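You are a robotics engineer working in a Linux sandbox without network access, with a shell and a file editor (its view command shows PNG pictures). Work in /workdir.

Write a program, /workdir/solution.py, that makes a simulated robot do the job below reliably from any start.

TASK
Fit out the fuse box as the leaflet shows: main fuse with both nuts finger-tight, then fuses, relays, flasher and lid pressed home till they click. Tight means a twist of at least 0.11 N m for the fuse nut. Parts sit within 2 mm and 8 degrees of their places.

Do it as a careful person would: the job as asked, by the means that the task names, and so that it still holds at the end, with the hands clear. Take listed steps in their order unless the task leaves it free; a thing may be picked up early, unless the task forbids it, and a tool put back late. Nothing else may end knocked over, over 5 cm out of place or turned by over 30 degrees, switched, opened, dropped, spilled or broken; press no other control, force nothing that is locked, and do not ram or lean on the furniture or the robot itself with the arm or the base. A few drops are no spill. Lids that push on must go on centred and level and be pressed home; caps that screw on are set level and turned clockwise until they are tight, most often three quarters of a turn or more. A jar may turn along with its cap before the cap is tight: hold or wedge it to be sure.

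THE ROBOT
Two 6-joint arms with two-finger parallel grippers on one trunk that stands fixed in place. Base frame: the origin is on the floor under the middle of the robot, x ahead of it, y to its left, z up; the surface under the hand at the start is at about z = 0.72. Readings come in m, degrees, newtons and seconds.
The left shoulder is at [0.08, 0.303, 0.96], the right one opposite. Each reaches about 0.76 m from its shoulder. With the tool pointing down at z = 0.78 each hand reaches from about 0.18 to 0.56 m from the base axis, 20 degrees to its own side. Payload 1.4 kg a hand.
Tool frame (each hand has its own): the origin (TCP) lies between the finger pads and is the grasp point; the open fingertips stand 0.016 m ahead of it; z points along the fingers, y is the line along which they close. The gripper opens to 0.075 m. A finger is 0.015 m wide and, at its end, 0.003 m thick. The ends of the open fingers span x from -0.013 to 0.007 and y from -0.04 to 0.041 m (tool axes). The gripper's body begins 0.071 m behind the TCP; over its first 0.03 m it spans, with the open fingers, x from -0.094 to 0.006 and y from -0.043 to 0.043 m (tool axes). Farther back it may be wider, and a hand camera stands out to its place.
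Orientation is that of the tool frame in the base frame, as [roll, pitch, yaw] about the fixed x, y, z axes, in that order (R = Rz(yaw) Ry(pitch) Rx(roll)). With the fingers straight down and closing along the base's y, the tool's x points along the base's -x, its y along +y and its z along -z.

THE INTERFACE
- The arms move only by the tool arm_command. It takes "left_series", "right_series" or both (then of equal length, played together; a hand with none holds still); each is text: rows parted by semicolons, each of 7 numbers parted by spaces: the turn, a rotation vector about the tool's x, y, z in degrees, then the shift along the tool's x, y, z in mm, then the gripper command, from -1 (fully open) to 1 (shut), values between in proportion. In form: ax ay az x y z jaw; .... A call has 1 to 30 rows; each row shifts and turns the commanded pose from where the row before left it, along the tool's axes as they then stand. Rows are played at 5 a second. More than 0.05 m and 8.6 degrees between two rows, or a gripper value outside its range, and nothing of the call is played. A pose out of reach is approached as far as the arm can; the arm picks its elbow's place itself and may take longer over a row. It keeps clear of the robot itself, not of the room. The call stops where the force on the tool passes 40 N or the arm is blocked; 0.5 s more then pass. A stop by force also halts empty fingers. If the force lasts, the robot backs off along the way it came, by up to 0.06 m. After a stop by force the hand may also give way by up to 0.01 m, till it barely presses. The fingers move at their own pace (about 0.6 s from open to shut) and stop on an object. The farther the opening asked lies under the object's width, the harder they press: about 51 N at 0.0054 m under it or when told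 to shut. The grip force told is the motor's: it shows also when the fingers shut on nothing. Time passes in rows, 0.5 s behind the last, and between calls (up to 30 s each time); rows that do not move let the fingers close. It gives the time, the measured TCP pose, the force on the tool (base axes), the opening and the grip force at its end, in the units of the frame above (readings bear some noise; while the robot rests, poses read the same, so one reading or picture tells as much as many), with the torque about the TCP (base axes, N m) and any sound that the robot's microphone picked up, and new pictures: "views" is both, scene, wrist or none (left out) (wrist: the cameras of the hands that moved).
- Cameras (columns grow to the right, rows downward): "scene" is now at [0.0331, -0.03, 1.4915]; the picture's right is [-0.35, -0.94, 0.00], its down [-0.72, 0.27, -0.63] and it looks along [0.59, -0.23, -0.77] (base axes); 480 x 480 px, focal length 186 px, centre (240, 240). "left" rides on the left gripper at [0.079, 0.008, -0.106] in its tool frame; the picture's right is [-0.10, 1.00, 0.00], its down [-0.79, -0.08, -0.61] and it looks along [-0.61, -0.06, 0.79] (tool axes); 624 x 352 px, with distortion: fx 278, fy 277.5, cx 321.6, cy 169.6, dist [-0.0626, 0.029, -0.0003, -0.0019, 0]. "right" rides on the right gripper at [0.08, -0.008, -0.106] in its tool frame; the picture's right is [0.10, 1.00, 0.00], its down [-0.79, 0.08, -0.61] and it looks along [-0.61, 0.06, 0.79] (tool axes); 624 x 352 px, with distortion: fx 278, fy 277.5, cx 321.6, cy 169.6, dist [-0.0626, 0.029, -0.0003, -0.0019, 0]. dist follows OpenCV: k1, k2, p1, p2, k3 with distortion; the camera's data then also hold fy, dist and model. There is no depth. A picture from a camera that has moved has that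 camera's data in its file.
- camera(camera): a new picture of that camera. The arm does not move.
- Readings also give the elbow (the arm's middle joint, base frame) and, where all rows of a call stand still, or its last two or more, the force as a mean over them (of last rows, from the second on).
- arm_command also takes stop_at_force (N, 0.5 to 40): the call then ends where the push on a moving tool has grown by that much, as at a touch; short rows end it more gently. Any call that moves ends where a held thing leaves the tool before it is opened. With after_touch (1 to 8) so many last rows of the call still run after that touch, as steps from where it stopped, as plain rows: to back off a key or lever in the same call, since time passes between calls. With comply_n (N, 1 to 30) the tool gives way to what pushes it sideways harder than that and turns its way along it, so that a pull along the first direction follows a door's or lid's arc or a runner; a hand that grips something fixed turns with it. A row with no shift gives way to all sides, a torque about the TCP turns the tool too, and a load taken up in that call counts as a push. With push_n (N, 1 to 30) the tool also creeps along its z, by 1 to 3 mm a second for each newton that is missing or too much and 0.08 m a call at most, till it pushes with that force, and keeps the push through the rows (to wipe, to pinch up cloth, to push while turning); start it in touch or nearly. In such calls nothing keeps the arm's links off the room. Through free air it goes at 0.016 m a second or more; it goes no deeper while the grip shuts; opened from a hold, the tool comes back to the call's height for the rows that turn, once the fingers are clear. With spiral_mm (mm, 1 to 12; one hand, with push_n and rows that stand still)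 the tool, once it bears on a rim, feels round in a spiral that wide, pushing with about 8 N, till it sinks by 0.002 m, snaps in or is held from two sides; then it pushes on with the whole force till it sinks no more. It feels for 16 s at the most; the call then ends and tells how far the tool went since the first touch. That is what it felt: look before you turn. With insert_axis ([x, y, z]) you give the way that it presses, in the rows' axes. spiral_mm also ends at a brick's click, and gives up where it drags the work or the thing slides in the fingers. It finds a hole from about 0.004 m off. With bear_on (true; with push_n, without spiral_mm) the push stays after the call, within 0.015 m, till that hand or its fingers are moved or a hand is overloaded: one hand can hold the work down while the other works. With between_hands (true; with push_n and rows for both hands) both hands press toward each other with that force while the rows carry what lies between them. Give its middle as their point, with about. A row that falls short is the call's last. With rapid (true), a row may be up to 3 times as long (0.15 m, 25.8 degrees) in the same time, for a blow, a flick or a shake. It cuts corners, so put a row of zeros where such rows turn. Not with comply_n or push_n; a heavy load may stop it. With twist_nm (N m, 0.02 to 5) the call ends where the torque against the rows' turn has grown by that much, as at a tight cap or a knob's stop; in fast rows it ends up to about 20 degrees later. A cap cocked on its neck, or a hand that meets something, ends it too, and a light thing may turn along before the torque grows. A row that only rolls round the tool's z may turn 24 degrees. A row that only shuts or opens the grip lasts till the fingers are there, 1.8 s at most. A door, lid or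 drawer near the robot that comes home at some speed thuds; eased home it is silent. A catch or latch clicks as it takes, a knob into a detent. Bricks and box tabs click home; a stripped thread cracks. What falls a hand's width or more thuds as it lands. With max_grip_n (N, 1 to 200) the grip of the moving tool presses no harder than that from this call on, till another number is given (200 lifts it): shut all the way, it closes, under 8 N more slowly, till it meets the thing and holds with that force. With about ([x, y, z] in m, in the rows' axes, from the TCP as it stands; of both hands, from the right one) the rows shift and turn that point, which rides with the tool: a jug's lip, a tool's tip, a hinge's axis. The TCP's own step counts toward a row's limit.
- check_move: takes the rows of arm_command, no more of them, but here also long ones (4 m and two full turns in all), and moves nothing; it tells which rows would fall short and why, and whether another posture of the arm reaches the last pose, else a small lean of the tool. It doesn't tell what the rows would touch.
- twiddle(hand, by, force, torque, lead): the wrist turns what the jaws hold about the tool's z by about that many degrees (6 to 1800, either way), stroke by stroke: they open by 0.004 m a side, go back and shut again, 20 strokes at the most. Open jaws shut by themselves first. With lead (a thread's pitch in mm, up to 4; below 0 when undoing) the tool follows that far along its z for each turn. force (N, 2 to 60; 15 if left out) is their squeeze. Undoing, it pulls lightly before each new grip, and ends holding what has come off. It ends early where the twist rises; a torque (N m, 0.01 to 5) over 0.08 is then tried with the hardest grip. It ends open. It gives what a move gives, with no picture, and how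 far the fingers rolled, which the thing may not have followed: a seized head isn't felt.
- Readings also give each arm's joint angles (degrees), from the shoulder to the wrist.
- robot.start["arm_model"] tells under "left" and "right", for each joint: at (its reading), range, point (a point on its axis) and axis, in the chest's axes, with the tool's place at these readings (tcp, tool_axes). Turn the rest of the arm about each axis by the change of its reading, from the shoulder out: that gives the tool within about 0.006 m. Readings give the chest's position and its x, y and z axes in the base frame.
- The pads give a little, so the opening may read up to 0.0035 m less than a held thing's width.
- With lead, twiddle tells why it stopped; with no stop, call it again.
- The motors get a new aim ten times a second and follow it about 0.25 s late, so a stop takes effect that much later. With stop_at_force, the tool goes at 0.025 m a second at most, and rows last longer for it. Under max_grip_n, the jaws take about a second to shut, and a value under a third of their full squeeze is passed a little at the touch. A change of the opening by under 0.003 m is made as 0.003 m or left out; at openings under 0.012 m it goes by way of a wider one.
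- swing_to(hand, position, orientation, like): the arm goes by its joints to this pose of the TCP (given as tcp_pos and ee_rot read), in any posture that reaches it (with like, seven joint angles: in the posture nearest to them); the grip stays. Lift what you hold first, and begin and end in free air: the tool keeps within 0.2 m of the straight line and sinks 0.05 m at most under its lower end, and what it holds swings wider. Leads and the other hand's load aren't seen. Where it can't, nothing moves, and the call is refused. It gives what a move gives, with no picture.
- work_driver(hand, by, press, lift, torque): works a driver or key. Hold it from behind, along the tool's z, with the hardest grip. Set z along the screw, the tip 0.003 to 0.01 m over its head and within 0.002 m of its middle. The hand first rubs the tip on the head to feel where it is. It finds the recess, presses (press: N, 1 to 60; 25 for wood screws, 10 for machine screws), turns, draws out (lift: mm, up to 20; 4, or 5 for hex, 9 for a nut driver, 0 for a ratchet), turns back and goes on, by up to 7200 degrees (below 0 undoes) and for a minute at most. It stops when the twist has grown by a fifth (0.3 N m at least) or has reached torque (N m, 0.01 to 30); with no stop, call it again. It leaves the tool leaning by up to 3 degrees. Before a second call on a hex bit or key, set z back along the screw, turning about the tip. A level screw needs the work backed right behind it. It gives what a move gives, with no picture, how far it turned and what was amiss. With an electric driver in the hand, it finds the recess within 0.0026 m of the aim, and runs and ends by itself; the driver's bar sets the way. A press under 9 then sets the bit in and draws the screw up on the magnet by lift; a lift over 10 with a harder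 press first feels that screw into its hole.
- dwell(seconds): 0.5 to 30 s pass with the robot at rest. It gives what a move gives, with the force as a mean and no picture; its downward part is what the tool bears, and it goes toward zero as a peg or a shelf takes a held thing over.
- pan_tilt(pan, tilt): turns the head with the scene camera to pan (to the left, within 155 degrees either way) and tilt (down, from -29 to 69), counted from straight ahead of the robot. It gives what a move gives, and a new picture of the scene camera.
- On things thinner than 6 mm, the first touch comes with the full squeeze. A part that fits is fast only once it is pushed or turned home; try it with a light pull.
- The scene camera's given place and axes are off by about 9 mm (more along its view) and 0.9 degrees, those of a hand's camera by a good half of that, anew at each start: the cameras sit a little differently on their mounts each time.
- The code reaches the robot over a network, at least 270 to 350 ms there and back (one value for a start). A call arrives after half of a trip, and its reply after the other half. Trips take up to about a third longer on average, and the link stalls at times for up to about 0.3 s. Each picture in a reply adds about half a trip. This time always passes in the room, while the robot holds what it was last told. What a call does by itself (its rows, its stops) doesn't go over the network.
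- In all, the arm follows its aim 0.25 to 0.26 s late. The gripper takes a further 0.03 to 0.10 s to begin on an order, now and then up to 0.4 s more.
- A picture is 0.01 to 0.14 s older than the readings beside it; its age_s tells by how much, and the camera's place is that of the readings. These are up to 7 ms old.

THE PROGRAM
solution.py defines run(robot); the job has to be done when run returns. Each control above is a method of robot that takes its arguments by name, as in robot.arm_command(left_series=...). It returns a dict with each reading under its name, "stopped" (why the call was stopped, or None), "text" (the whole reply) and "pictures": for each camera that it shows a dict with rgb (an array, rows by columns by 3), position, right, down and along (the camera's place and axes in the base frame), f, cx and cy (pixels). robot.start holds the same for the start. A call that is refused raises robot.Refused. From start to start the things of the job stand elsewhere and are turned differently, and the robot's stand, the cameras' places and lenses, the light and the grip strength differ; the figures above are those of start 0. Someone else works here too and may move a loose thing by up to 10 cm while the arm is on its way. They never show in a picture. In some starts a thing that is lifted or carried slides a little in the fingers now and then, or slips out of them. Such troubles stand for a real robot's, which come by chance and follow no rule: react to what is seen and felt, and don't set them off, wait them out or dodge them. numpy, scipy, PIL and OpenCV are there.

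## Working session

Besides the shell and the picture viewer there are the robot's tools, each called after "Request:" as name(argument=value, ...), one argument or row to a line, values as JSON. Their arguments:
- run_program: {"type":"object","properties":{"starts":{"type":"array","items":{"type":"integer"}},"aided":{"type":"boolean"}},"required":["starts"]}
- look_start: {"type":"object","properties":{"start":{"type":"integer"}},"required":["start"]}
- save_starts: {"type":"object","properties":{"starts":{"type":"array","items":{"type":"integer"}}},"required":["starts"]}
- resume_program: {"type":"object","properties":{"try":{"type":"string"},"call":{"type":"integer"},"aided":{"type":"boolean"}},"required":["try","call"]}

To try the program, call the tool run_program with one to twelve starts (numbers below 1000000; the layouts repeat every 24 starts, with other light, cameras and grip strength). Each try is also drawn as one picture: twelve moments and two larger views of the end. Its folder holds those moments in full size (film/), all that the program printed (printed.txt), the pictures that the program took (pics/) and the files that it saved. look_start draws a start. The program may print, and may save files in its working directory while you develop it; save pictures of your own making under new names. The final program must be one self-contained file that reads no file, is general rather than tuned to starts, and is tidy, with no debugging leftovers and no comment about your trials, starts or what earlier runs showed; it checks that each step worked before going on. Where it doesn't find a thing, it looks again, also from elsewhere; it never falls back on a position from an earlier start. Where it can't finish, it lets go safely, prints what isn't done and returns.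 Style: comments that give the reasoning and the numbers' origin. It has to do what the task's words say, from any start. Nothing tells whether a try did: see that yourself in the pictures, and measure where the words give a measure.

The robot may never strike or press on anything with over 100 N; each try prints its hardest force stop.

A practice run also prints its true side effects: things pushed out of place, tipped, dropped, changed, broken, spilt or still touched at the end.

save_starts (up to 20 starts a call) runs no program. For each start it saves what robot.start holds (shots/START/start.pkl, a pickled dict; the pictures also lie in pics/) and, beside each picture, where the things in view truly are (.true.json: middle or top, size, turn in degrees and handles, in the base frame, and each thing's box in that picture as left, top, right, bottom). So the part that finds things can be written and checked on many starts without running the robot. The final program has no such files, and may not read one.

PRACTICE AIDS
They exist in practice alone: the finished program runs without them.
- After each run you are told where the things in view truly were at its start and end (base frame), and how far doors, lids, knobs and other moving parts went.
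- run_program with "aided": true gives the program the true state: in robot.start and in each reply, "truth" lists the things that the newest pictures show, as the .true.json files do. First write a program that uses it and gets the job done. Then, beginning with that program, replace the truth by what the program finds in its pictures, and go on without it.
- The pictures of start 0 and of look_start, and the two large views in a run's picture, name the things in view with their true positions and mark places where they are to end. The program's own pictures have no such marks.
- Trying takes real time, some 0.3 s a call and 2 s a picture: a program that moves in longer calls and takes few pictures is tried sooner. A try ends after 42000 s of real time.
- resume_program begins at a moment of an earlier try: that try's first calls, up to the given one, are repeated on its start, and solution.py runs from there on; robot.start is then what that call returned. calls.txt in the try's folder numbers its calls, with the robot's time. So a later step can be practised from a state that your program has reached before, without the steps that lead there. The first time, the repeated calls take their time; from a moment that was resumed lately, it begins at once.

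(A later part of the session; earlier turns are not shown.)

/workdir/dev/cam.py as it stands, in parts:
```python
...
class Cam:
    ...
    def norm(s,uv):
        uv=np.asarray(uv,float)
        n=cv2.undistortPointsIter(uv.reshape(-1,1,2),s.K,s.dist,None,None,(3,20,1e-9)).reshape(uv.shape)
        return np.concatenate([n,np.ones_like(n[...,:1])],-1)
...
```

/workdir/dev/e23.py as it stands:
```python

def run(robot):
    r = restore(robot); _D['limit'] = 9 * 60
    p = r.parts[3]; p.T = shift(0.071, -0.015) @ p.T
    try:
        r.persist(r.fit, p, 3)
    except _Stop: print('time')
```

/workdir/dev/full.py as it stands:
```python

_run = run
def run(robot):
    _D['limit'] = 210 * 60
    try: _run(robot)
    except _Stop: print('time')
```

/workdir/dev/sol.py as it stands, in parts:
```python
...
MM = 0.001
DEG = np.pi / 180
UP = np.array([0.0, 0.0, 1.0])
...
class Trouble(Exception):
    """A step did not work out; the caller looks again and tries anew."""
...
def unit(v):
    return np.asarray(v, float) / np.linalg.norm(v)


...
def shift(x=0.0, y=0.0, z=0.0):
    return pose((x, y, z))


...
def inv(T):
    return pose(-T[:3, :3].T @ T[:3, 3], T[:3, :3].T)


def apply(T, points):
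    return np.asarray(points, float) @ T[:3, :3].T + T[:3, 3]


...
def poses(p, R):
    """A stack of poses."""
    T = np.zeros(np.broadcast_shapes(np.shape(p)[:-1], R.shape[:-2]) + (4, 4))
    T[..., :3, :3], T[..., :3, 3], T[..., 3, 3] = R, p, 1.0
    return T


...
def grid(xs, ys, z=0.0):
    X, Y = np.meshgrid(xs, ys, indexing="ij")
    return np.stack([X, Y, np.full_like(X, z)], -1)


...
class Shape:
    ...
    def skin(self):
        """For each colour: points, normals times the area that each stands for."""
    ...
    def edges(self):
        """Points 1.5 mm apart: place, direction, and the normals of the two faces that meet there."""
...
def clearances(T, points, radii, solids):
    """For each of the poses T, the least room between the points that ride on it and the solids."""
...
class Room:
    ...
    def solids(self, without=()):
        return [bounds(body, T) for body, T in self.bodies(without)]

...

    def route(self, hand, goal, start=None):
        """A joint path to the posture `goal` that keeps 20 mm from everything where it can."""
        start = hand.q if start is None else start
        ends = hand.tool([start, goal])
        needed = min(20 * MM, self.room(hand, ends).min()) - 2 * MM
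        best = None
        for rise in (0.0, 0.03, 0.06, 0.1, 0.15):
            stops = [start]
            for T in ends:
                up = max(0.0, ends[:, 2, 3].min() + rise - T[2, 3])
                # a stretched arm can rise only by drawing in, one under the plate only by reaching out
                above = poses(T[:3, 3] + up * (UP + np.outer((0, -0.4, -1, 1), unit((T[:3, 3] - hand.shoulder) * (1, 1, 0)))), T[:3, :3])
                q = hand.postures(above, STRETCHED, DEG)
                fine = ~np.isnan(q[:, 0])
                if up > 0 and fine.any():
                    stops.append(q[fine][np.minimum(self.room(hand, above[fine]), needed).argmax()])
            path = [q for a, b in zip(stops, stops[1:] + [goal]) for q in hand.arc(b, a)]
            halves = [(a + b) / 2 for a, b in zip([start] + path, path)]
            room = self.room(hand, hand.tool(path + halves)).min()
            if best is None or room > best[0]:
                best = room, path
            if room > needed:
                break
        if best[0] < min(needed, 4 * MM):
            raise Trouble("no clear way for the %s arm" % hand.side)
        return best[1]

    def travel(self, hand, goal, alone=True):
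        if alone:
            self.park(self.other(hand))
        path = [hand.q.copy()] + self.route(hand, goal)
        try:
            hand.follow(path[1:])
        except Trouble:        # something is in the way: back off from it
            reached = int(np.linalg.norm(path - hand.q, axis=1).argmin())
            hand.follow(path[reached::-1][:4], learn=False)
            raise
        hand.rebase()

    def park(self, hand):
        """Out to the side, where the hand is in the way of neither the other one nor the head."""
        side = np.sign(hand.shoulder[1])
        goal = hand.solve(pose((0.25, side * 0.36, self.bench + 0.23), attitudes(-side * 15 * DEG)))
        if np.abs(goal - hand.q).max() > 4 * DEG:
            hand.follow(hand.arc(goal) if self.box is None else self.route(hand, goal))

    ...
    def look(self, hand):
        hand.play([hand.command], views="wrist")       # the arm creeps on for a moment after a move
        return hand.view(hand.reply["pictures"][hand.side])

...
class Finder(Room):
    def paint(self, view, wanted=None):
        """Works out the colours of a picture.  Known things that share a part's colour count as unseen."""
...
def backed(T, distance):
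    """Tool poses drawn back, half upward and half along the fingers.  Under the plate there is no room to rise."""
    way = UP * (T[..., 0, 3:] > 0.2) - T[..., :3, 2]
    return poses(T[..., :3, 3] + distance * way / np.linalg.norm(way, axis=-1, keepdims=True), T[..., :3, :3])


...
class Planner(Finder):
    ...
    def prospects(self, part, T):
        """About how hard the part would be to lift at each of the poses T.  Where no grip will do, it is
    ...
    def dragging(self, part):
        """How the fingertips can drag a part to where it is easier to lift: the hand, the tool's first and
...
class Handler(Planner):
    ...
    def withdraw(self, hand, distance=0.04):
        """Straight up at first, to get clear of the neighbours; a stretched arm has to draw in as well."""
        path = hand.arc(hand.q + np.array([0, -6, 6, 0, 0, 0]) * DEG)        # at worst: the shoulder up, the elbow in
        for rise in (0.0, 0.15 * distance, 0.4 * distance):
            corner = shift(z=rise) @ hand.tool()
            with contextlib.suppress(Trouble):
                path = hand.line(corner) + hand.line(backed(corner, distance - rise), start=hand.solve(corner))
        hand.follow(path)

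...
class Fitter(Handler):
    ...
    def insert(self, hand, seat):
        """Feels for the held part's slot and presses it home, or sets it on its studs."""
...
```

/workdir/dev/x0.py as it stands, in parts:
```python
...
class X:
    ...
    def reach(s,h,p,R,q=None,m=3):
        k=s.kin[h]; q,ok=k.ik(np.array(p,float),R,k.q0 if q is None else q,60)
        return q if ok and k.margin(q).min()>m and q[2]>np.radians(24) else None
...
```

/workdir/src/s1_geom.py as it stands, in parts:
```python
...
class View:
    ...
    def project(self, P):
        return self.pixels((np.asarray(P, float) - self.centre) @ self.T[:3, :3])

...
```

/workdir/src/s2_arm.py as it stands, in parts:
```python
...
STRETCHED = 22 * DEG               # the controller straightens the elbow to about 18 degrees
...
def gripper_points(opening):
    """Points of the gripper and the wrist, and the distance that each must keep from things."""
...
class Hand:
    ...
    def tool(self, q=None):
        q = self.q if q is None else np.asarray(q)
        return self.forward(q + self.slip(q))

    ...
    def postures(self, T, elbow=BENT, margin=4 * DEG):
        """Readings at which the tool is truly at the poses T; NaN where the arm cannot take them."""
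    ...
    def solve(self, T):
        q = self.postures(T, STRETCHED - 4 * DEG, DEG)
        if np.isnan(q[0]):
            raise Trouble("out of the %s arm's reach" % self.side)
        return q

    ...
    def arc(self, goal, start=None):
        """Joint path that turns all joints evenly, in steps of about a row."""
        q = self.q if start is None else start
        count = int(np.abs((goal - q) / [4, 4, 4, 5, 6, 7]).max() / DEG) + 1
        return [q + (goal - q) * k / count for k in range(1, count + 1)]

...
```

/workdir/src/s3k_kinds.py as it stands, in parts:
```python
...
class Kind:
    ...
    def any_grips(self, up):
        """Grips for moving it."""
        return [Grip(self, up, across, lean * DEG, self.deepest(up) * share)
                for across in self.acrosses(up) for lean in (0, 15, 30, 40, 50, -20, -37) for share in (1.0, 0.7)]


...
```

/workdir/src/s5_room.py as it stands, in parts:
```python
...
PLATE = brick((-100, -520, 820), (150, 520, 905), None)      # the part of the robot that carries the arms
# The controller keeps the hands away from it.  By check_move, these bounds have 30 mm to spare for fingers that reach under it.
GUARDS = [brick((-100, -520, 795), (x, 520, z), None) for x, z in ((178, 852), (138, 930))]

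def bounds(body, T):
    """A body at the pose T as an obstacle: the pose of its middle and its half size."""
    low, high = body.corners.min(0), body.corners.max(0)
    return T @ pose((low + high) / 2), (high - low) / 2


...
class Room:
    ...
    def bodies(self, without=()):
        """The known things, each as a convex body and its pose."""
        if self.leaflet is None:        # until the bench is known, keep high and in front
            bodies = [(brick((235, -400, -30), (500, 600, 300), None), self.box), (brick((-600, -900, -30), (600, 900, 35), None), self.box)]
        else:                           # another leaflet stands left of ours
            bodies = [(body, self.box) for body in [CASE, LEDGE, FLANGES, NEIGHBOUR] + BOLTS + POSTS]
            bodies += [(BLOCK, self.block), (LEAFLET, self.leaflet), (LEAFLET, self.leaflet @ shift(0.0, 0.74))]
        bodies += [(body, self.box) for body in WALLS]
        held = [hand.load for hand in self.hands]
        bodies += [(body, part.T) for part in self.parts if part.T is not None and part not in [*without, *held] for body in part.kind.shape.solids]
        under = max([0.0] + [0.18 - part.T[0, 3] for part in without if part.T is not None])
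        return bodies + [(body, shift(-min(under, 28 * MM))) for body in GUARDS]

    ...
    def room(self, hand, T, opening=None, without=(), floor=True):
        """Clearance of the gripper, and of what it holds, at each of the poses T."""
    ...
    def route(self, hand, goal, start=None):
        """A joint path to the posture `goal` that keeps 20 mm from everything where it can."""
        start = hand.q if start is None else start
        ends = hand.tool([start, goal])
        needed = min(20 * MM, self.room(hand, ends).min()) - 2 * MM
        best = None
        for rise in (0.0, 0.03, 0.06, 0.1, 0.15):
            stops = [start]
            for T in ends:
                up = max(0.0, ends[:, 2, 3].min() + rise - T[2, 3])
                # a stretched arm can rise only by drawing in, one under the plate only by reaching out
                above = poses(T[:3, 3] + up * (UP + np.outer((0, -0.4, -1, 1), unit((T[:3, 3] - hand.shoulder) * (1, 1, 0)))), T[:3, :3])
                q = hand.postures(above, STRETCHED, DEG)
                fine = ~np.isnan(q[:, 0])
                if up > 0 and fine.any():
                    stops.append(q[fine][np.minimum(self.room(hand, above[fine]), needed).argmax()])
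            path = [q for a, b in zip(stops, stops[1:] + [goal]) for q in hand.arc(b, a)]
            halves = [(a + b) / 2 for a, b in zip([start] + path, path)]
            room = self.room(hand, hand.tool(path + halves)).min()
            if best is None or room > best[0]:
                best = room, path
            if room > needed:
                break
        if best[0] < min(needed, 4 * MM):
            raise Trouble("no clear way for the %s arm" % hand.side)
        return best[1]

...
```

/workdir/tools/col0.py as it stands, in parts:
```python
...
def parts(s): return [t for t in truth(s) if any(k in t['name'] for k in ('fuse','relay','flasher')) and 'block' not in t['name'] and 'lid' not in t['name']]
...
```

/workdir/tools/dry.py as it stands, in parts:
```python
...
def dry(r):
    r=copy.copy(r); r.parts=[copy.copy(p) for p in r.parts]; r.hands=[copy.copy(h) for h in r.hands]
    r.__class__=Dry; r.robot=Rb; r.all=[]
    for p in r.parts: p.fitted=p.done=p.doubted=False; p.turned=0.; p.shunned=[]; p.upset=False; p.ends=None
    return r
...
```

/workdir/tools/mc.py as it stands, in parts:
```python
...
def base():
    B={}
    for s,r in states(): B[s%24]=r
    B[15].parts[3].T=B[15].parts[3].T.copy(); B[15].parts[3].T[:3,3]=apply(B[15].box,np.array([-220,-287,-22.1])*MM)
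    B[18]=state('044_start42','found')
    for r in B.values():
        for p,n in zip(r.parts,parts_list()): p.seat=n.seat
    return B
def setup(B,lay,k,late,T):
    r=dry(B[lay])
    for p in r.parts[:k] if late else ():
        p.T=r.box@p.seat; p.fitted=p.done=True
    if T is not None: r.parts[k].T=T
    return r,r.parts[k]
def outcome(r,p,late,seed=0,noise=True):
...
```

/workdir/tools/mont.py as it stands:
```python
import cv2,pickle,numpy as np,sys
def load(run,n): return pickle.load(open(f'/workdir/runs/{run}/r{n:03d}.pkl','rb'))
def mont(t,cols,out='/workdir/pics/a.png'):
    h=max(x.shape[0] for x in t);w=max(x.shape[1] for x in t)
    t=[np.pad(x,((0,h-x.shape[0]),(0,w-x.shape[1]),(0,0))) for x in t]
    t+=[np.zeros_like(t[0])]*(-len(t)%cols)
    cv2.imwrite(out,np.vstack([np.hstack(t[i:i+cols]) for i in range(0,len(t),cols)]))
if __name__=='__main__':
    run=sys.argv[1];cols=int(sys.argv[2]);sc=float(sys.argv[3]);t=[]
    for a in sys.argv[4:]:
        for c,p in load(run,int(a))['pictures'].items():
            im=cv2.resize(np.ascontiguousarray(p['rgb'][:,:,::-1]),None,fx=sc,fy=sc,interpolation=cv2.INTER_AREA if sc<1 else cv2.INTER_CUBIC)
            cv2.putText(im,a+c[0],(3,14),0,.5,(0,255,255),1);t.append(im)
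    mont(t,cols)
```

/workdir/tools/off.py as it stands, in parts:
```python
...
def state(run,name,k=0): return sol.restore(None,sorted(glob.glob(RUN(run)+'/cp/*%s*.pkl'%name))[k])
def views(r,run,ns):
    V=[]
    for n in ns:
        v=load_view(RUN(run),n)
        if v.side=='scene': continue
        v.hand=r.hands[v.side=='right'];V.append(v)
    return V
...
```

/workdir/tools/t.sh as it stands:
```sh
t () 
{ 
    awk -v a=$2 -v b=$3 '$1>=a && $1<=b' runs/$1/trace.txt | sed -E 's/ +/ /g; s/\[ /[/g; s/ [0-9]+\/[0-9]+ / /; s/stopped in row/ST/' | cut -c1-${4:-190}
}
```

```bash
cd /workdir; tools/l 053_start63 24 115 "settled|box|faces|print|checkpoint" 150 | head -30; source tools/t.sh; t 053_start63 35 52 330 | sed 's/ F \[.*op / /; s/right hand out of reach, approached as far as the arm can//' | cut -c1-230
```

```text
[24 6 601] cand pink cartridge 0.86 [-290.54 -289.31 -22.07] True
[24 6 601] FOUND 30 A cartridge 0.86 [0.14 -0.34 0.73] [1 0 -0]
[24 6 601] PICK 30 A cartridge right [1 -0 -0] [0 -1 0] -37 25 0.0100 0.0300
[27 7 611] locate 30 A cartridge 0.14 shown 0.58 True [16.07 -0 -0.04] [0.02 0.05 21.89]
[30 7 616] TROUBLE the right arm was stopped: out of reach 
[45 7 632] TROUBLE the right arm was stopped: out of reach 
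[65 7 653] TROUBLE the right arm was stopped: out of reach 
[85 7 674] TROUBLE the right arm was stopped: out of reach 
[105 7 695] TROUBLE the right arm was stopped: out of reach 
35 621.9 send r tip [147. -342.53 745.74] q [-18.99 43.29 127.47 50.59 92.62 -1.2 ] 0.0296 0.0 
36 622.9 send r tip [147. -342.53 745.74] q [-18.99 43.29 127.47 50.59 92.62 -1.2 ] 0.0296 0.2 : row 1 (row 1: the arm would meet the robot's body; short by 0.006 m and 0.0 degrees)
37 623.9 rebase r tip [147.05 -342.36 745.74] q [-18.93 43.29 127.47 50.59 92.61 -1.18] 0.0296 0.1 
38 624.9 send r tip [147.05 -342.36 745.74] q [-18.93 43.29 127.47 50.59 92.61 -1.18] 0.0296 0.0 : row 1 (row 1: the arm would meet the robot's body; short by 0.016 m and 0.0 degrees)
39 625.9 rebase r tip [147.05 -342.36 745.74] q [-18.93 43.29 127.47 50.59 92.61 -1.18] 0.0296 0.0 
40 626.9 send r tip [147.05 -342.36 745.74] q [-18.93 43.29 127.47 50.59 92.61 -1.18] 0.0296 0.0 : row 1 (row 1: the arm would meet the robot's body; short by 0.025 m and 0.0 degrees)
41 627.9 rebase r tip [147.05 -342.36 745.74] q [-18.93 43.29 127.47 50.59 92.61 -1.18] 0.0296 0.1 
42 629.0 send r tip [147.43 -342.29 745.67] q [-18.83 43.32 127.4 50.61 92.61 -1.18] 0.0296 0.0 : row 1 (row 1: the arm would meet the robot's body; short by 0.031 m and 2.0 degrees)
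43 630.0 rebase r tip [147.13 -342.39 745.73] q [-18.89 43.29 127.46 50.59 92.63 -1.2 ] 0.0296 0.1 
44 631.3 send r tip [155.95 -344.79 758.34] q [-18.8 41.35 125.55 54.28 92.49 -1.11] 0.0296 0.0 : row 2 (row 2: the arm would meet the robot's body; short by 0.024 m and 1.0 degrees)
45 632.3 rebase r tip [155.57 -345.11 758.63] q [-18.82 41.31 125.59 54.32 92.6 -1.17] 0.0296 0.1 
46 633.3 send l tip [250.02 364.39 938.59] q [-11.6 -8.12 117.98 69.08 91.91 -26.4 ] 0.0751 0.1 
47 634.7 send l tip [250.02 364.39 938.59] q [-11.6 -8.12 117.98 69.08 91.91 -26.4 ] 0.0751 0.1 
48 635.7 send r tip [155.48 -345.32 758.63] q [-18.89 41.31 125.59 54.32 92.62 -1.2 ] 0.0296 0.0 
49 637.1 send r tip [155.48 -345.32 758.63] q [-18.89 41.31 125.59 54.32 92.62 -1.2 ] 0.0296 0.0 
50 638.1 send r tip [155.48 -345.32 758.63] q [-18.89 41.31 125.59 54.32 92.62 -1.2 ] 0.0296 0.0 : row 1 (row 1: the arm would meet the robot's body; short by 0.007 m and 0.0 degrees)
51 639.1 rebase r tip [155.48 -345.32 758.63] q [-18.89 41.31 125.59 54.32 92.62 -1.2 ] 0.0296 0.0 
52 640.1 send r tip [155.48 -345.32 758.63] q [-18.89 41.31 125.59 54.32 92.62 -1.2 ] 0.0296 0.0 : row 1 (row 1: the arm would meet the robot's body; short by 0.016 m and 0.0 degrees)
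```

```bash
cd /workdir; tools/ed dev/e23.py <<'E'
sub('s5','self.room(hand, above[fine]), needed)','self.room(hand, above[fine]), max(needed, 0))','shift(-min(under, 28 * MM))','shift(-min(under, 22 * MM))','these bounds have 30 mm to spare','these bounds have over 20 mm to spare')
sub('s8','for rise in (0.0, 0.15 * distance, 0.4 * distance):','for rise in np.array([0, 0.15, 0.4]) * distance * (hand.tool()[0, 3] > UNDER_PLATE):')
sub('s7','T[..., 0, 3:] > 0.2)','T[..., 0, 3:] > UNDER_PLATE)')
sub('s5','''

def bounds(''','''UNDER_PLATE = 0.19        # fingers that are nearer than this have no room to rise


def bounds(''','[0.18 - part.T[0, 3] for','[UNDER_PLATE - 0.01 - part.T[0, 3] for')
sub('src/s3k_kinds.py','(0, 15, 30, 40, 50, -20, -37)','(0, 15, 30, 40, 50, -20, -37, -40)')
E
sed -n 3,12p src/s5_room.py | cut -c1-120
```

```text
# ---------------------------------------------------------------- moving about the bench

PLATE = brick((-100, -520, 820), (150, 520, 905), None)      # the part of the robot that carries the arms
# The controller keeps the hands away from it.  By check_move, these bounds have over 20 mm to spare for fingers that re
GUARDS = [brick((-100, -520, 795), (x, 520, z), None) for x, z in ((178, 852), (138, 930))]
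UNDER_PLATE = 0.19        # fingers that are nearer than this have no room to rise


def bounds(body, T):
    """A body at the pose T as an obstacle: the pose of its middle and its half size."""
```

Request:
resume_program(
  try="050_start63",
  call=252,
)

```text
start 63: the program ran to its end; ended at 949 s after 213 calls; force stops 0; side effects: none; picture: runs/054_start63/film.png
truly, at the start (base frame, m): main fuse middle [0.376, 0.064, 0.726], turned -144.0 degrees; ten amp fuse middle [0.642, -0.288, 0.722], turned 74.0 degrees; fifteen amp fuse middle [0.565, -0.274, 0.722], turned 8.0 degrees; twenty amp fuse middle [0.553, -0.011, 0.722], turned 56.0 degrees; thirty amp fuse middle [0.288, -0.266, 0.722], turned -169.0 degrees; fifteen amp fuse middle [0.361, -0.172, 0.722], turned -107.0 degrees; five amp fuse middle [0.573, -0.338, 0.722], turned 91.0 degrees; twenty amp fuse middle [0.362, -0.563, 0.722], turned -40.0 degrees; fan relay middle [0.651, -0.206, 0.734], turned 179.0 degrees; pump relay middle [0.324, -0.424, 0.734], turned -12.0 degrees; flasher unit middle [0.503, -0.556, 0.734], turned -77.0 degrees; cartridge fuse middle [0.384, -0.051, 0.726], turned -80.0 degrees; fuse nut middle [0.521, 0.036, 0.725], turned -136.0 degrees; fuse nut middle [0.316, 0.139, 0.725], turned -55.0 degrees; fuse box lid middle [0.68, 0.098, 0.749], turned -106.0 degrees; fuse block middle [0.443, -0.382, 0.728], turned -104.0 degrees
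truly, at the end (base frame, m): main fuse middle [0.376, 0.064, 0.726], turned -144.0 degrees; ten amp fuse middle [0.642, -0.288, 0.722], turned 74.0 degrees; fifteen amp fuse middle [0.565, -0.274, 0.722], turned 8.0 degrees; twenty amp fuse middle [0.553, -0.011, 0.722], turned 56.0 degrees; thirty amp fuse middle [0.288, -0.266, 0.722], turned -169.0 degrees; fifteen amp fuse middle [0.361, -0.172, 0.722], turned -107.0 degrees; five amp fuse middle [0.573, -0.338, 0.722], turned 91.0 degrees; twenty amp fuse middle [0.362, -0.563, 0.722], turned -40.0 degrees; horn relay middle [0.646, -0.504, 0.734], turned -107.0 degrees; fan relay middle [0.651, -0.206, 0.734], turned 179.0 degrees; pump relay middle [0.324, -0.424, 0.734], turned -12.0 degrees; flasher unit middle [0.503, -0.556, 0.734], turned -77.0 degrees; cartridge fuse middle [0.513, -0.06, 0.747], turned -104.0 degrees; cartridge fuse middle [0.384, -0.051, 0.726], turned -80.0 degrees; fuse nut middle [0.521, 0.036, 0.725], turned -136.0 degrees; fuse nut middle [0.316, 0.139, 0.725], turned -55.0 degrees
```

```bash
cd /workdir; tools/l 054_start63 24 215 "settled|box|faces|print|checkpoint|cand|at |pressed" 150 | head -30; grep "out of reach" runs/054_start63/trace.txt | wc -l
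```

```text
[24 6 601] FOUND 30 A cartridge 0.85 [0.14 -0.34 0.73] [1 0 -0]
[24 6 601] PICK 30 A cartridge right [1 -0 -0] [0 -1 0] -40 25 0.0100 0.0300
[28 7 612] locate 30 A cartridge 0.35 shown 0.92 True [-4.57 -4.73 0.07] [-0.43 0.51 -45.89]
[28 7 612] OTHERWISE
[28 7 612] PICK 30 A cartridge right [1 -0 -0] [0 0 -1] -40 0 0.0100 0.0380
[32 8 619] locate 30 A cartridge 0.21 shown 1.00 True [-9.29 6.86 0.33] [-0.06 0.9 -4.78]
[34 9 623] locate 30 A cartridge 0.00 shown 0.48 True [11.54 2.34 -0.08] [-0.03 0.11 3.4 ]
[60 9 665] shut right 0.0229 0.0220
[61 9 668] LAY 30 A cartridge [0.3 -0.02 0.73] [1 -0 -0]
[74 9 690] PICK 30 A cartridge left [1 -0 -0] [0 1 0] 0 0 0.0100 0.0300
[79 10 703] locate 30 A cartridge 0.71 shown 1.00 True [-3.43 -8.21 -0.36] [0.24 0.12 15.53]
[81 11 707] locate 30 A cartridge 0.97 shown 1.00 True [-0.65 -1.38 -0.1 ] [-0.03 -0.1 38.97]
[81 11 707] TROUBLE out of the left arm's reach 
[102 16 748] FOUND 30 A cartridge 0.90 [0.29 -0.03 0.73] [1 -0 -0]
[102 16 748] PICK 30 A cartridge right [1 -0 -0] [0 1 0] 0 0 0.0100 0.0300
[106 17 758] locate 30 A cartridge 0.95 shown 1.00 True [0.61 0.08 0 ] [0 -0.02 -0.18]
[109 18 763] locate 30 A cartridge 0.95 shown 1.00 True [-0.55 0.29 0.02] [-0.03 0.01 0.1 ]
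[112 18 768] shut right 0.0133 0.0140
[113 18 770] MEET [0.27 -0.09 0.87] [-0.3 0.72 -0.63] [0.15 -0.93 -0.34] [0 1 0] 30
[119 20 785] held right 6.64 [0.07 0.34 -0.11]
[126 21 800] held left 4.13 [0.19 0.66 0.12]
[130 21 806] shut left 0.013 0.0140
[139 23 828] held left 8.82 [1.63 -0.36 0.21]
[148 29 842] gauge 1.3 [8.74 -0.28 20.23]
[167 41 872] gauge 0.1 [8.78 -0.28 20.12]
[186 53 902] gauge -0.1 [8.73 -0.28 20.27]
[212 69 948] RESULT 30 A cartridge
3
```

```bash
cd /workdir; cat > /tmp/p.py <<'E'
import sys; sys.path.insert(0,'/workdir/tools')
from off import *
r=state('050_start63','found'); p=r.parts[3]; t=[]
for v in views(r,'054_start63',[7,9]):
    r.paint(v,p); a=v.rgb.copy(); c=v.project(p.T[:3,3]); cv2.circle(a,tuple(c.astype(int)),12,(255,0,0),1)
    t+=[a[...,::-1],np.dstack([v.colours['pink']]*3)]
mont([cv2.resize(x,None,fx=.6,fy=.6) for x in t],2)
E
python3 /tmp/p.py; grep -n "def outside" -A16 src/s1_geom.py
```

```text
184:    def outside(self, bodies, margin=0):
185-        """A mask of the pixels that show none of the convex bodies, each given by its points."""
186-        mask = np.ones(self.rgb.shape[:2], np.uint8)
187-        for points in bodies:
188-            P = (points - self.centre) @ self.T[:3, :3]
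189-            P = P[P[:, 2] > 0.25 * np.linalg.norm(P, axis=1)]        # the rest is far out of the picture
190-            if len(P):
191-                hull = cv2.convexHull(self.pixels(P).round().astype(np.int32))
192-                cv2.fillConvexPoly(mask, hull, 0)
193-                cv2.polylines(mask, [hull], True, 0, max(1, 2 * margin))
194-        return mask
```

View /workdir/pics/a.png

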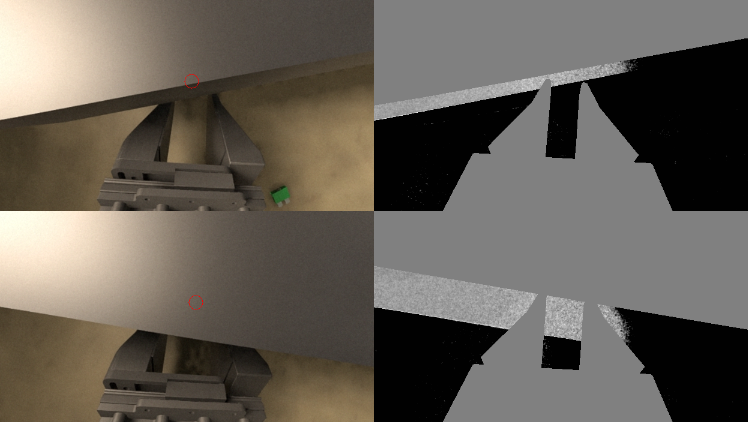

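```bash
cd /workdir; tools/ed dev/full.py <<'E'
sub('s8','''        view, before = self.look(hand), part.T
''','''        if part.T[0, 3] < UNDER_PLATE - 0.02:        # the camera would see only the plate
            return
        view, before = self.look(hand), part.T
''')
E
cat > tools/dmap.py <<'E'
import sys; sys.path.insert(0,'/workdir/tools')
from mc import *
def dmap(r,p,n=16):
    g=grid(np.arange(-n,5)*.0125,np.arange(-n,n+1)*.0125); T=poses(p.T[:3,3]+g.reshape(-1,3),p.T[:3,:3]); skin=p.kind.shape.edges[0,::2].astype(np.float32)
    room=clearances(T,skin,0*skin[:,0],r.solids([p])); c=np.full(len(T),-1.); c[room>0]=r.prospects(p,T[room>0]); c=c.reshape(g.shape[:2])
    for i in range(len(c))[::-1]: print(''.join('@' if (i,j)==(n,n) else '#' if x<0 else '0123456789abcdefghijklmnopqrstuvwxyz'[int(min(x,35))] for j,x in list(enumerate(c[i]))[::-1]))
if __name__=='__main__':
    r=dry(state('050_start59','gathered')); p=r.parts[14]; print(p.T[:3,:].round(2), apply(inv(r.box),p.T[:3,3])); dmap(r,p)
    r=dry(state('050_start59','trouble',-1)); p=r.parts[14]; dmap(r,p)
E
time python3 tools/dmap.py
```

```text
[[-0.7   0.   -0.71  0.69]
 [-0.71 -0.    0.7  -0.07]
 [ 0.    1.    0.    0.72]] [ 0.13 -0.18 -0.03]
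deeeeffffggggffffeeeeddddddcccccc
dddddeeeffffffeeeeddddcccccccbbbb
78ccdddeeeffeeeddddccccbbbbbbbbaa
5bbccccdddeeddddcccbbbbba7666aaa7
4abbbbcccddddccc@bbbaaaaa9999##99
345aabbbccccccbbbaaaa###########8
2239aaaabbbcbbb#################8
8883999aaabbaa##################8
888888999aaa79###################
888888######99###################
############88###################
#################################
#################################
#################################
#################################
#################################
##############8##################
##############8##################
##############8##################
#################################
##############8###########8888821
deeeeffffggggffffeeeeddddddcccccc
dddddeeeffffffeeeeddddccccccbbbbb
77ccdddeeeefeeedddcccccbbbbbbbaaa
5bbccccdddeeddddcccbbbbba7767aaa8
4abbbbcccddddccc@bbbaaaaa9999##99
344aabbbccccccbbbaaaa###########8
2239aaaabbbcbb##################8
8888999aaabbaa##################8
888888999aaa79###################
888888######99###################
#############8###################
#################################
#################################
#################################
##############8##################
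##############8##################
##############8##################
##############8##################
##############8##################
#################################
##############8###########8888211
real	0m3.762s
user	0m3.838s
sys	0m0.084s
```

```bash
cd /workdir; tools/ed dev/full.py <<'E'
sub('s7','np.arange(0, 0.101, 0.005), indexing','np.r_[0:0.1:0.005, 0.1:0.24:0.015], indexing',
'''        for (after, move), hand in itertools.product(drags[:14], self.hands):
            for depth, gap, risk in (5.5 * MM, 2.5 * MM, 0), (3 * MM, 0, 3):        # the second way needs less reach
                if after < cost[0, 0] - 0.3 and after + risk < best[0]:
''','''        for (after, whole), hand in itertools.product(drags[:14], self.hands):
            # The later ways need less reach.  What is left of a long drag is planned anew.
            for longest, depth, gap, risk in (0.1, 5.5 * MM, 2.5 * MM, 0), (0.04, 5.5 * MM, 2.5 * MM, 1.5), (0.06, 3 * MM, 0, 3):
                if after < cost[0, 0] - 0.3 and after + risk < best[0]:
                    move = whole * min(1, longest / np.linalg.norm(whole))
''')
E
cat > /tmp/q.py <<'E'
import sys; sys.path.insert(0,'/workdir/tools')
from mc import *
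r=dry(state('050_start59','gathered')); print(outcome(r,r.parts[14],False))
B=base(); H=sum([pickle.load(open(f,'rb')) for f in sorted(glob.glob('/workdir/dev/hard?.pkl'))],[])
for i in (66,0):
    r,p=setup(B,*H[i]); h,path,m=r.dragging(p); r.park(h); h.opening=0; goal=h.solve(backed(path[0],.035)); print(i,h.side,m,goal/DEG,h.q/DEG,r.room(h,h.tool(goal)))
    try: r.route(h,goal)
    except Trouble as e:
        print(e); path=h.arc(goal); T=h.tool(path); pts,rad=gripper_points(0.)
        print(r.room(h,T)/MM); k=r.room(h,T).argmin(); print(T[k]); print([(S[:3,3].round(2),hf.round(2)) for S,hf in r.solids() if clearances(T[k][None],pts,rad,[(S,hf)])[0]<4*MM])
E
time python3 /tmp/q.py
```

```text
(True, 'drag100 drag40 drag40 38s | drag65 l40 lay0 r0')
66 right [-0.09 -0.02  0.  ] [ 15.9   75.06  60.79 -13.35  74.85 -92.89] [-11.3   -6.27 116.6   70.42  91.01 -29.11] [0.03]
no clear way for the right arm
[  3.79   1.56   1.13  -3.74 -14.87 -18.64 -20.32 -20.39 -18.8    6.46  35.97  50.    50.    50.    50.    50.    50.    50.    49.81  38.82  26.55]
[[-0.57 -0.73  0.38  0.49]
 [-0.76  0.64  0.1  -0.33]
 [-0.31 -0.24 -0.92  0.89]
 [ 0.    0.    0.    1.  ]]
[(array([ 0.05, -0.56,  0.97]), array([0.4 , 0.12, 0.04]))]
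0 right [-0.08  0.    0.  ] [  1.42  70.26  65.55 -13.26 107.    88.07] [-11.3   -6.27 116.6   70.42  91.01 -29.11] [0.02]
no clear way for the right arm
[  5.3    3.14  -4.11  -9.7  -11.42  -8.3   -1.01  10.97  17.48  16.57  16.82  18.23  20.75  24.36  29.01  34.65  41.23  37.29  29.4   22.6 ]
[[-0.95  0.21  0.24  0.39]
 [ 0.19  0.98 -0.1  -0.36]
 [-0.26 -0.05 -0.96  0.92]
 [ 0.    0.    0.    1.  ]]
[(array([ 0.05, -0.56,  0.97]), array([0.4 , 0.12, 0.04]))]
real	0m51.254s
user	0m51.108s
sys	0m1.228s
```

```bash
cd /workdir; tools/ed dev/full.py <<'E'
cut('s5','    def route(','    def travel(','''    def raised(self, hand, T, up, needed):
        """A posture that has the tool `up` above the pose T, as a list; an empty one if there is none.
        A stretched arm can rise only by drawing in, one under the plate only by reaching out."""
        above = poses(T[:3, 3] + up * (UP + np.outer((0, -0.4, -1, 1), unit((T[:3, 3] - hand.shoulder) * (1, 1, 0)))), T[:3, :3])
        q = hand.postures(above, STRETCHED, DEG)
        fine = ~np.isnan(q[:, 0])
        return [q[fine][np.minimum(self.room(hand, above[fine]), max(needed, 0)).argmax()]] if up > 0 and fine.any() else []

    def route(self, hand, goal):
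        """A joint path to the posture `goal` that keeps 20 mm from everything where it can.  It rises
        over what is in the way; failing that, it swerves toward the middle, away from the walls."""
        ends, best = hand.tool([hand.q, goal]), (-np.inf, None)
        needed = min(20 * MM, self.room(hand, ends).min()) - 2 * MM
        for swerve in np.array([0, -12, -25]) * DEG * np.sign(hand.shoulder[1]):
            for rise in (0.0, 0.03, 0.06, 0.1, 0.15):
                first, last = (self.raised(hand, T, ends[:, 2, 3].min() + rise - T[2, 3], needed) for T in ends)
                path = np.array([q for a, b in itertools.pairwise([hand.q, *first, *last, goal]) for q in hand.arc(b, a)])
                path[:, 0] += swerve * hand.signs[0] * np.sin(np.linspace(0, np.pi, len(path) + 1)[1:])
                halves = (np.vstack([hand.q, path[:-1]]) + path) / 2
                best = max(best, (self.room(hand, hand.tool([*path, *halves])).min(), list(path)), key=lambda option: option[0])
                if best[0] > needed:
                    break
            if best[0] >= min(needed, 4 * MM):
                return best[1]
        raise Trouble("no clear way for the %s arm" % hand.side)

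''')
E
grep -n "route(" src/*.py | cut -c1-140; sed -i 's/^r=dry(state.*$//' /tmp/q.py; python3 /tmp/q.py | cut -c1-150; (timeout 280 python3 tools/mc.py run 0 2 66 0 1 40 48 45 34 49 > /tmp/mc0.txt &) ; timeout 280 python3 tools/mc.py run 1 2 66 0 1 40 48 45 34 49; cat /tmp/mc0.txt
```

```text
src/s5_room.py:97:    def route(self, hand, goal):
src/s5_room.py:118:        path = [hand.q.copy()] + self.route(hand, goal)
src/s5_room.py:132:            hand.follow(hand.arc(goal) if self.box is None else self.route(hand, goal))
66 right [-0.09 -0.02  0.  ] [ 15.9   75.06  60.79 -13.35  74.85 -92.89] [-11.3   -6.27 116.6   70.42  91.01 -29.11] [0.03]
0 right [-0.08  0.    0.  ] [  1.42  70.26  65.55 -13.26 107.    88.07] [-11.3   -6.27 116.6   70.42  91.01 -29.11] [0.02]
0 OK   L9 k8 late [ 746 -299] r687 4s drag80 r40 lay0 r0
40 OK   L17 k9 late [ 150 -130] r192 6s l-37t-25 lay0 r0
45 OK   L0 k15 early [750 -76] r726 32s drag60 drag40 drag55 | drag10 drag20 r30 lay0 l0 18s
49 FAIL L1 k14 early [ 795 -232] r739 23s (13)r40t12 lay0 !!nogrip !!nogrip | !!nogrip !!nogrip
66 OK   L9 k9 early [ 730 -100] r699 12s drag90 | r40 lay0 l-20 lay0 r0
1 OK   L6 k6 late [159  89] r233 6s r-37t12 lay0 !!no clear way for the right arm lay0 r0
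48 OK   L0 k13 late [751 -93] r722 38s drag60 drag40 drag95 r30 lay0 l0 38s
34 OK   L16 k14 late [ 744 -578] r739 8s drag60 drag100 r50 lay0 l0
```

```bash
cd /workdir; tools/l 050_start68 880 897 "box" 130 | tail -16; source tools/t.sh; t 050_start68 884 893 260 | cut -c1-250; grep -c "stroke" runs/050_start*/log.txt | cut -d_ -f2 | paste -s;  grep -c "OFF the" runs/050_start*/log.txt runs/048*/log.txt | cut -d_ -f2 | sed 's/.log.txt//' | paste -s
```

```text
[890 276 1934] TROUBLE the right arm was stopped: stopped in row 4 (right hand): the force on the tool passed its limit at 40 N (t
[890 276 1934] checkpoint trouble
[896 276 1943] stroke 720 180 [14.13 53.73 71.63 59.9 70.93 -96.72] [19.03 50.88 76.99 51.85 110.81 88.49]
884 1923.5 send r tip [496.71 -167.21 769.35] q [14.12 53.22 71.21 60.1 70.72 -96.49] F [0. -0.8 3.7] M [0. 0.01 0.03] op 0.019 0.1 
885 1925.2 send r tip [496.95 -166.57 769.34] q [14.17 53.22 71.21 60. 70.67 -96.5 ] F [2.5 -0.6 4. ] M [-0.02 0.08 0.02] op 0.019 0.0 
886 1927.0 send r tip [496.89 -167.36 769.1 ] q [14.08 53.24 71.23 60.03 70.68 -96.51] F [-0.2 -0.9 6.2] M [-0.02 0.02 -0.01] op 0.019 0.2 
887 1928.8 send r tip [496.63 -167.17 769.12] q [14.12 53.2 71.3 60. 70.72 -96.49] F [-1.4 -1.1 3.7] M [0.01 -0.01 0.04] op 0.019 0.3 
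888 1930.6 send r tip [496.66 -168.76 769.18] q [13.92 53.2 71.3 60.11 70.68 -96.51] F [-1.9 -1.6 2.9] M [0. -0.02 0.02] op 0.019 0.3 
889 1932.3 send r tip [490.64 -170.07 760.15] q [13.94 53.97 72.07 59.87 70.68 -96.63] F [0.3 -1.3 5. ] M [0.09 -0.06 -0.02] op 0.019 0.1 ST 4 (right hand): the force on the tool passed its limit at 40 N (the readings are from after the stop); the co
890 1933.5 rebase r tip [490.73 -169.63 760.3 ] q [13.99 53.99 72. 59.9 70.69 -96.6 ] F [-0.8 -0.3 4.8] M [0.11 -0.05 -0.02] op 0.019 0.1 stops so far: 1, the hardest at 40 N
891 1934.5 send l tip [251.05 359.3 936.81] q [-10.49 -6.49 116.79 69.99 91.6 -27.1 ] F [1.7 -0.5 -0.5] M [-0.01 -0.01 0.02] op 0.0242 0.1 stops so far: 1, the hardest at 40 N
892 1935.9 send l tip [251.05 359.3 936.81] q [-10.49 -6.49 116.79 69.99 91.6 -27.1 ] F [0.78 0.11 -0.4 ] M [-0.01 0. 0.01] op 0.0242 0.1 stops so far: 1, the hardest at 40 N
893 1936.9 send r tip [490.73 -169.58 760.31] q [14. 53.99 72. 59.9 70.68 -96.6 ] F [-0.7 -0.9 5.3] M [0.12 -0.05 -0.01] op 0.019 0.1 stops so far: 1, the hardest at 40 N
start53/log.txt:41	start55/log.txt:51	start57/log.txt:30	start59/log.txt:54	start61/log.txt:29	start63/log.txt:29	start64/log.txt:28	start68/log.txt:29
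start53:1	start55:24	start57:2	start59:3	start61:1	start63:1	start64:1	start68:0	start45:2	start47:27	start50:7	start52:21	start54:0	start56:1	start65:1	start66:5
```

```bash
cd /workdir; tools/l 050_start68 850 880 "box" 130 | tail -12; source tools/t.sh; t 050_start68 862 880 260 | sed 's/send //' | cut -c1-150;  grep "OFF the" runs/050_start55/log.txt runs/048_start47/log.txt runs/048_start52/log.txt | cut -d: -f2- | cut -c1-70 | awk 'NR%3==0'
```

```text
[850 257 1846] turn 65 0.0120 0.43 [0.1 -1.3 5.4] 0.04 
[851 257 1850] turn 125 0.0120 0.45 [-0.8 -0.2 1.4] 0.02 
[854 257 1859] stroke 540 180 [17.97 51.87 75 55.81 80.64 -92.34] [15.17 51.79 75.18 53.04 100.81 84.82]
[859 257 1869] settled 3 [0.95 0.21 -0.72] elbow 75
[866 264 1879] settled 6 [0.03 0.19 -0.22] elbow 76
[868 264 1885] turn 5 0.0120 0.31 [-0.2 -0.5 -0.1] 0.04 
[869 264 1889] turn 65 0.0120 0.27 [0.3 0.2 5.3] 0.03 
[870 264 1893] turn 125 0.0120 0.00 [0.9 -0.8 3.8] 0.02 
[873 264 1903] stroke 720 180 [14.13 53.73 71.63 59.9 70.93 -96.72] [19.03 50.88 76.99 51.85 110.81 88.49]
[876 264 1910] settled 1 [0.65 1.02 -0.7 ] elbow 71
862 1872.8 r tip [491.8 -171.51 761.08] q [17.82 51.58 76.08 55.19 80.5 -92.42] F [0.4 0. -0.6] M [-0.04 0.03 0.04] op 0.019 0.4 
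863 1874.6 r tip [491.63 -170.9 761.03] q [17.9 51.59 76.08 55.19 80.5 -92.43] F [0.5 -0.6 -0.7] M [-0.01 -0.06 0.02] op 0.019 0.0 
864 1876.4 r tip [492.86 -169.83 761.89] q [17.98 51.62 75.81 55.21 80.5 -92.42] F [-0.2 -0.5 0.6] M [-0.03 -0.01 -0.02] op 0.019 0.0 
865 1877.8 r tip [493.25 -170.29 762.51] q [17.91 51.53 75.82 55.21 80.49 -92.4 ] F [0.1 -0.9 -1.2] M [0.03 -0.01 -0.01] op 0.019 0.0 
866 1879.2 r tip [493.86 -170.21 764.03] q [17.89 51.33 75.83 55.21 80.49 -92.39] F [0.7 0.1 -0.7] M [0.01 -0.01 0.05] op 0.019 0.1 
867 1881.2 r tip [494.57 -170.06 764.01] q [17.88 51.3 75.89 54.99 80.48 -92.38] F [1.61 0.31 0.31] M [-0.04 0.05 0.02] op 0.012 36.0 
868 1885.2 r tip [494.26 -170.34 763.87] q [17.42 51.39 75.9 46. 84.75 -32.67] F [-0.2 -0.5 -0.1] M [0.06 0. 0.04] op 0.012 36.5 
869 1889.2 r tip [493.9 -169.38 763.04] q [16.02 51.7 75.6 44.91 94.38 25.28] F [0.3 0.2 5.3] M [-0.03 -0.08 0.03] op 0.012 36.5 
870 1893.3 r tip [494.16 -168.83 763.08] q [15.24 51.94 74.92 53.22 100.81 84.82] F [0.9 -0.8 3.8] M [0.02 -0.02 0.02] op 0.012 36.7 
871 1894.9 r tip [493.54 -170.02 763.18] q [15.21 51.92 74.93 53.42 101.04 84.77] F [-0.05 -0.15 0.8 ] M [0.02 0.01 0.02] op 0.019 0.0 
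872 1901.7 r tip [497.28 -167.99 773.99] q [18.11 51.21 73.61 57.39 80.68 -92.02] F [-2.37 -1.14 0.4 ] M [0. -0.02 -0.04] op 0.019 0.0 
873 1902.7 r tip [497.95 -168.98 774.13] q [18. 51.17 73.67 57.28 80.78 -92.11] F [1.5 -0.8 -1.1] M [0.04 0.01 0.01] op 0.019 0.0 
874 1907.3 r tip [493.24 -171.93 773.67] q [13.92 52.42 71.62 61.13 71.4 -96.49] F [-0.6 -0.5 -0.1] M [-0.01 -0.02 -0.02] op 0.019 0.0 
875 1908.3 rebase r tip [493.55 -172.22 773.84] q [13.88 52.41 71.61 61.1 71.41 -96.5 ] F [0.2 -0.4 0.4] M [0.01 0.03 0.01] op 0.019 0.1 
876 1910.0 r tip [493.08 -169.67 770.28] q [14.21 53.19 71. 61.3 71.42 -96.5 ] F [-2.3 -0.8 -0.6] M [0.01 -0.01 0.03] op 0.019 0.0 
877 1911.0 r tip [493.12 -169.68 770.29] q [14.21 53.19 70.99 61.3 71.42 -96.5 ] F [-2.1 -0.61 0.18] M [0.02 -0.02 0.02] op 0.019 0.0 
878 1912.7 r tip [497.31 -166.41 769.76] q [14.19 53.18 71.18 59.98 70.71 -96.48] F [0.2 0.2 0.3] M [0.01 0.01 0.03] op 0.019 0.2 
879 1914.5 r tip [496.89 -166.39 769.36] q [14.21 53.28 71.09 60.12 70.72 -96.49] F [-0.5 -0.9 2.3] M [0. 0.04 0.01] op 0.019 0.1 
880 1916.3 r tip [497.06 -166.52 769.18] q [14.19 53.25 71.18 60. 70.72 -96.49] F [0.5 -0.3 2.8] M [0.02 0.03 0.02] op 0.019 0.0 
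[1302 409 3061]   OFF the nut 15 0.0 stopped in row 6 (right hand): th
[1345 422 3155]   OFF the nut 25 0.0 stopped in row 6 (right hand): th
[1387 432 3246]   OFF the nut 25 0.0 stopped in row 5 (right hand): th
[1441 448 3357]   OFF the nut 25 0.0 stopped in row 5 (right hand): th
[1488 460 3453]   OFF the nut 25 0.0 stopped in row 4 (right hand): th
[1540 476 3559]   OFF the nut 15 0.0 stopped in row 6 (right hand): th
[1586 493 3654]   OFF the nut 25 0.0 stopped in row 5 (right hand): th
[1643 516 3768]   OFF the nut 15 0.0004 stopped in row 6 (right hand):
[629 184 1485]   OFF the nut 15 0.0 stopped in row 6 (right hand): the
[673 196 1574]   OFF the nut 25 0.0 stopped in row 4 (right hand): the
[717 209 1666]   OFF the nut 25 0.0 stopped in row 5 (right hand): the
[766 224 1770]   OFF the nut 25 0.0 stopped in row 4 (right hand): the
[1131 320 2628]   OFF the nut 25 0.0 stopped in row 5 (right hand): th
[1177 333 2725]   OFF the nut 25 0.0 stopped in row 5 (right hand): th
[1227 351 2832]   OFF the nut 25 0.0 stopped in row 5 (right hand): th
[1267 360 2919]   OFF the nut 25 0.0 stopped in row 4 (right hand): th
[1312 377 3014]   OFF the nut 5 0.0 stopped in row 6 (right hand): the
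[588 181 1319]   OFF the nut 5 0.0 stopped in row 5 (left hand): the h
[616 188 1374]   OFF the nut 5 0.0 stopped in row 5 (left hand): the h
[661 205 1453]   OFF the nut 5 0.0 stopped in row 5 (left hand): the h
[705 223 1534]   OFF the nut 15 0.0 stopped in row 6 (left hand): the 
[1032 326 2267]   OFF the nut 5 0.0 stopped in row 5 (right hand): the
[1077 343 2348]   OFF the nut 5 0.0 stopped in row 5 (right hand): the
[1141 366 2464]   OFF the nut 5 0.0 stopped in row 6 (right hand): the
```

```bash
cd /workdir; tools/l 050_start55 1255 1350 "box|settled" 125 | sed 's/^\[\([0-9]*\) [0-9]* [0-9]*\]/\1/' | head -44; echo; tools/l 050_start55 1640 1720 "box|settled" 125 | sed 's/^\[\([0-9]*\) [0-9]* [0-9]*\]/\1/' | head -22
```

```text
1263 turn 5 0.0138 1.01 [2.5 -1.4 0.5] 0.14 
1264 turn 15 0.0137 0.54 [-0.5 -0.5 0.8] -0.03 
1265 turn 25 0.0127 -0.35 [-0.5 -3 4.5] -0.16 
1267 OFF the nut 35 0.0 stopped in row 4 (right hand): the held thing left the tool; the commanded pose is now the
1269 stroke 1980 170 [14.62 55.05 74.06 55.4 50.2 -94.7 ] [34.2 58.47 67.11 63.83 129.75 97.65]
1284 turn 5 0.0138 1.42 [1.8 -0.1 -0.3] 0.09 
1285 turn 15 0.0137 0.08 [1.2 0 0.5] -0.04 
1287 OFF the nut 25 0.0 stopped in row 5 (right hand): the held thing left the tool; the commanded pose is now the
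1289 stroke 1980 170 [14.62 55.05 74.06 55.4 50.2 -94.7 ] [34.2 58.47 67.11 63.83 129.75 97.65]
1300 turn 5 0.0138 1.01 [0.9 -0.8 0.2] 0.15 
1302 OFF the nut 15 0.0 stopped in row 6 (right hand): the held thing left the tool; the commanded pose is now the
1304 stroke 1980 170 [14.62 55.05 74.06 55.4 50.2 -94.7 ] [34.2 58.47 67.11 63.83 129.75 97.65]
1315 turn 5 0.0138 1.11 [-0.6 -0.5 -0.6] 0.14 
1317 OFF the nut 15 0.0 stopped in row 6 (right hand): the held thing left the tool; the commanded pose is now the
1319 stroke 1980 170 [14.62 55.05 74.06 55.4 50.2 -94.7 ] [34.2 58.47 67.11 63.83 129.75 97.65]
1329 turn 5 0.0138 1.05 [-0.2 -0.8 -0.7] 0.1 
1330 turn 15 0.0133 -0.17 [-0.2 -2.4 4.1] -0.09 
1332 OFF the nut 25 0.0 stopped in row 4 (right hand): the held thing left the tool; the commanded pose is now the
1334 stroke 1980 170 [14.62 55.05 74.06 55.4 50.2 -94.7 ] [34.2 58.47 67.11 63.83 129.75 97.65]
1342 turn 5 0.0138 1.11 [-1 -1.6 0.9] 0.12 
1343 turn 15 0.0137 0.33 [-2.2 -0.3 0.4] 0.02 
1345 OFF the nut 25 0.0 stopped in row 6 (right hand): the held thing left the tool; the commanded pose is now the
1347 stroke 1980 170 [14.62 55.05 74.06 55.4 50.2 -94.7 ] [34.2 58.47 67.11 63.83 129.75 97.65]

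1641 turn 5 0.0138 0.73 [-0.8 0.2 0 ] 0.1 
1643 OFF the nut 15 0.0004 stopped in row 6 (right hand): the held thing left the tool; the commanded pose is now 
1645 stroke 1980 170 [14.62 55.05 74.06 55.4 50.2 -94.7 ] [34.2 58.47 67.11 63.83 129.75 97.65]
1656 turn 5 0.0139 0.90 [0.2 -0.5 0.8] 0.12 
1657 turn 15 0.0137 0.43 [1 0.9 -0.2] 0.02 
1658 turn 25 0.0129 -0.93 [0.8 -0.2 1.6] -0.13 
1659 turn 35 0.0118 0.36 [-0.3 -1.4 1.4] -0.02 
1660 turn 45 0.0120 2.17 [-0.9 -2.1 3 ] 0.28 
1664 RESULT right nut
1664 checkpoint done right nut
1664 PICK 30 A cartridge right [1 -0 -0] [0 1 0] 12 0 0.0100 0.0300
1669 locate 30 A cartridge 0.97 shown 1.00 True [0.39 0.55 0 ] [-0.03 -0.01 0.73]
1669 print pink 0.183 0.060
1675 locate 30 A cartridge 0.88 shown 1.00 True [2.23 -2.48 0.35] [0.04 -0.02 -0.68]
1691 shut right 0.0127 0.0140
1692 MEET [0.31 -0.12 0.79] [-0.19 0.57 -0.8 ] [0.34 -0.81 -0.48] [0 1 0] 20
1697 held right 7.54 [2.62 0.72 0.21]
1702 held left 3.97 [-1.18 -0.66 -0.62]
1702 print pink 0.194 0.060
1711 shut left 0.0127 0.0140
1720 held left 8.43 [0.47 -0.35 0.06]
1720 checkpoint above 30 A cartridge
```

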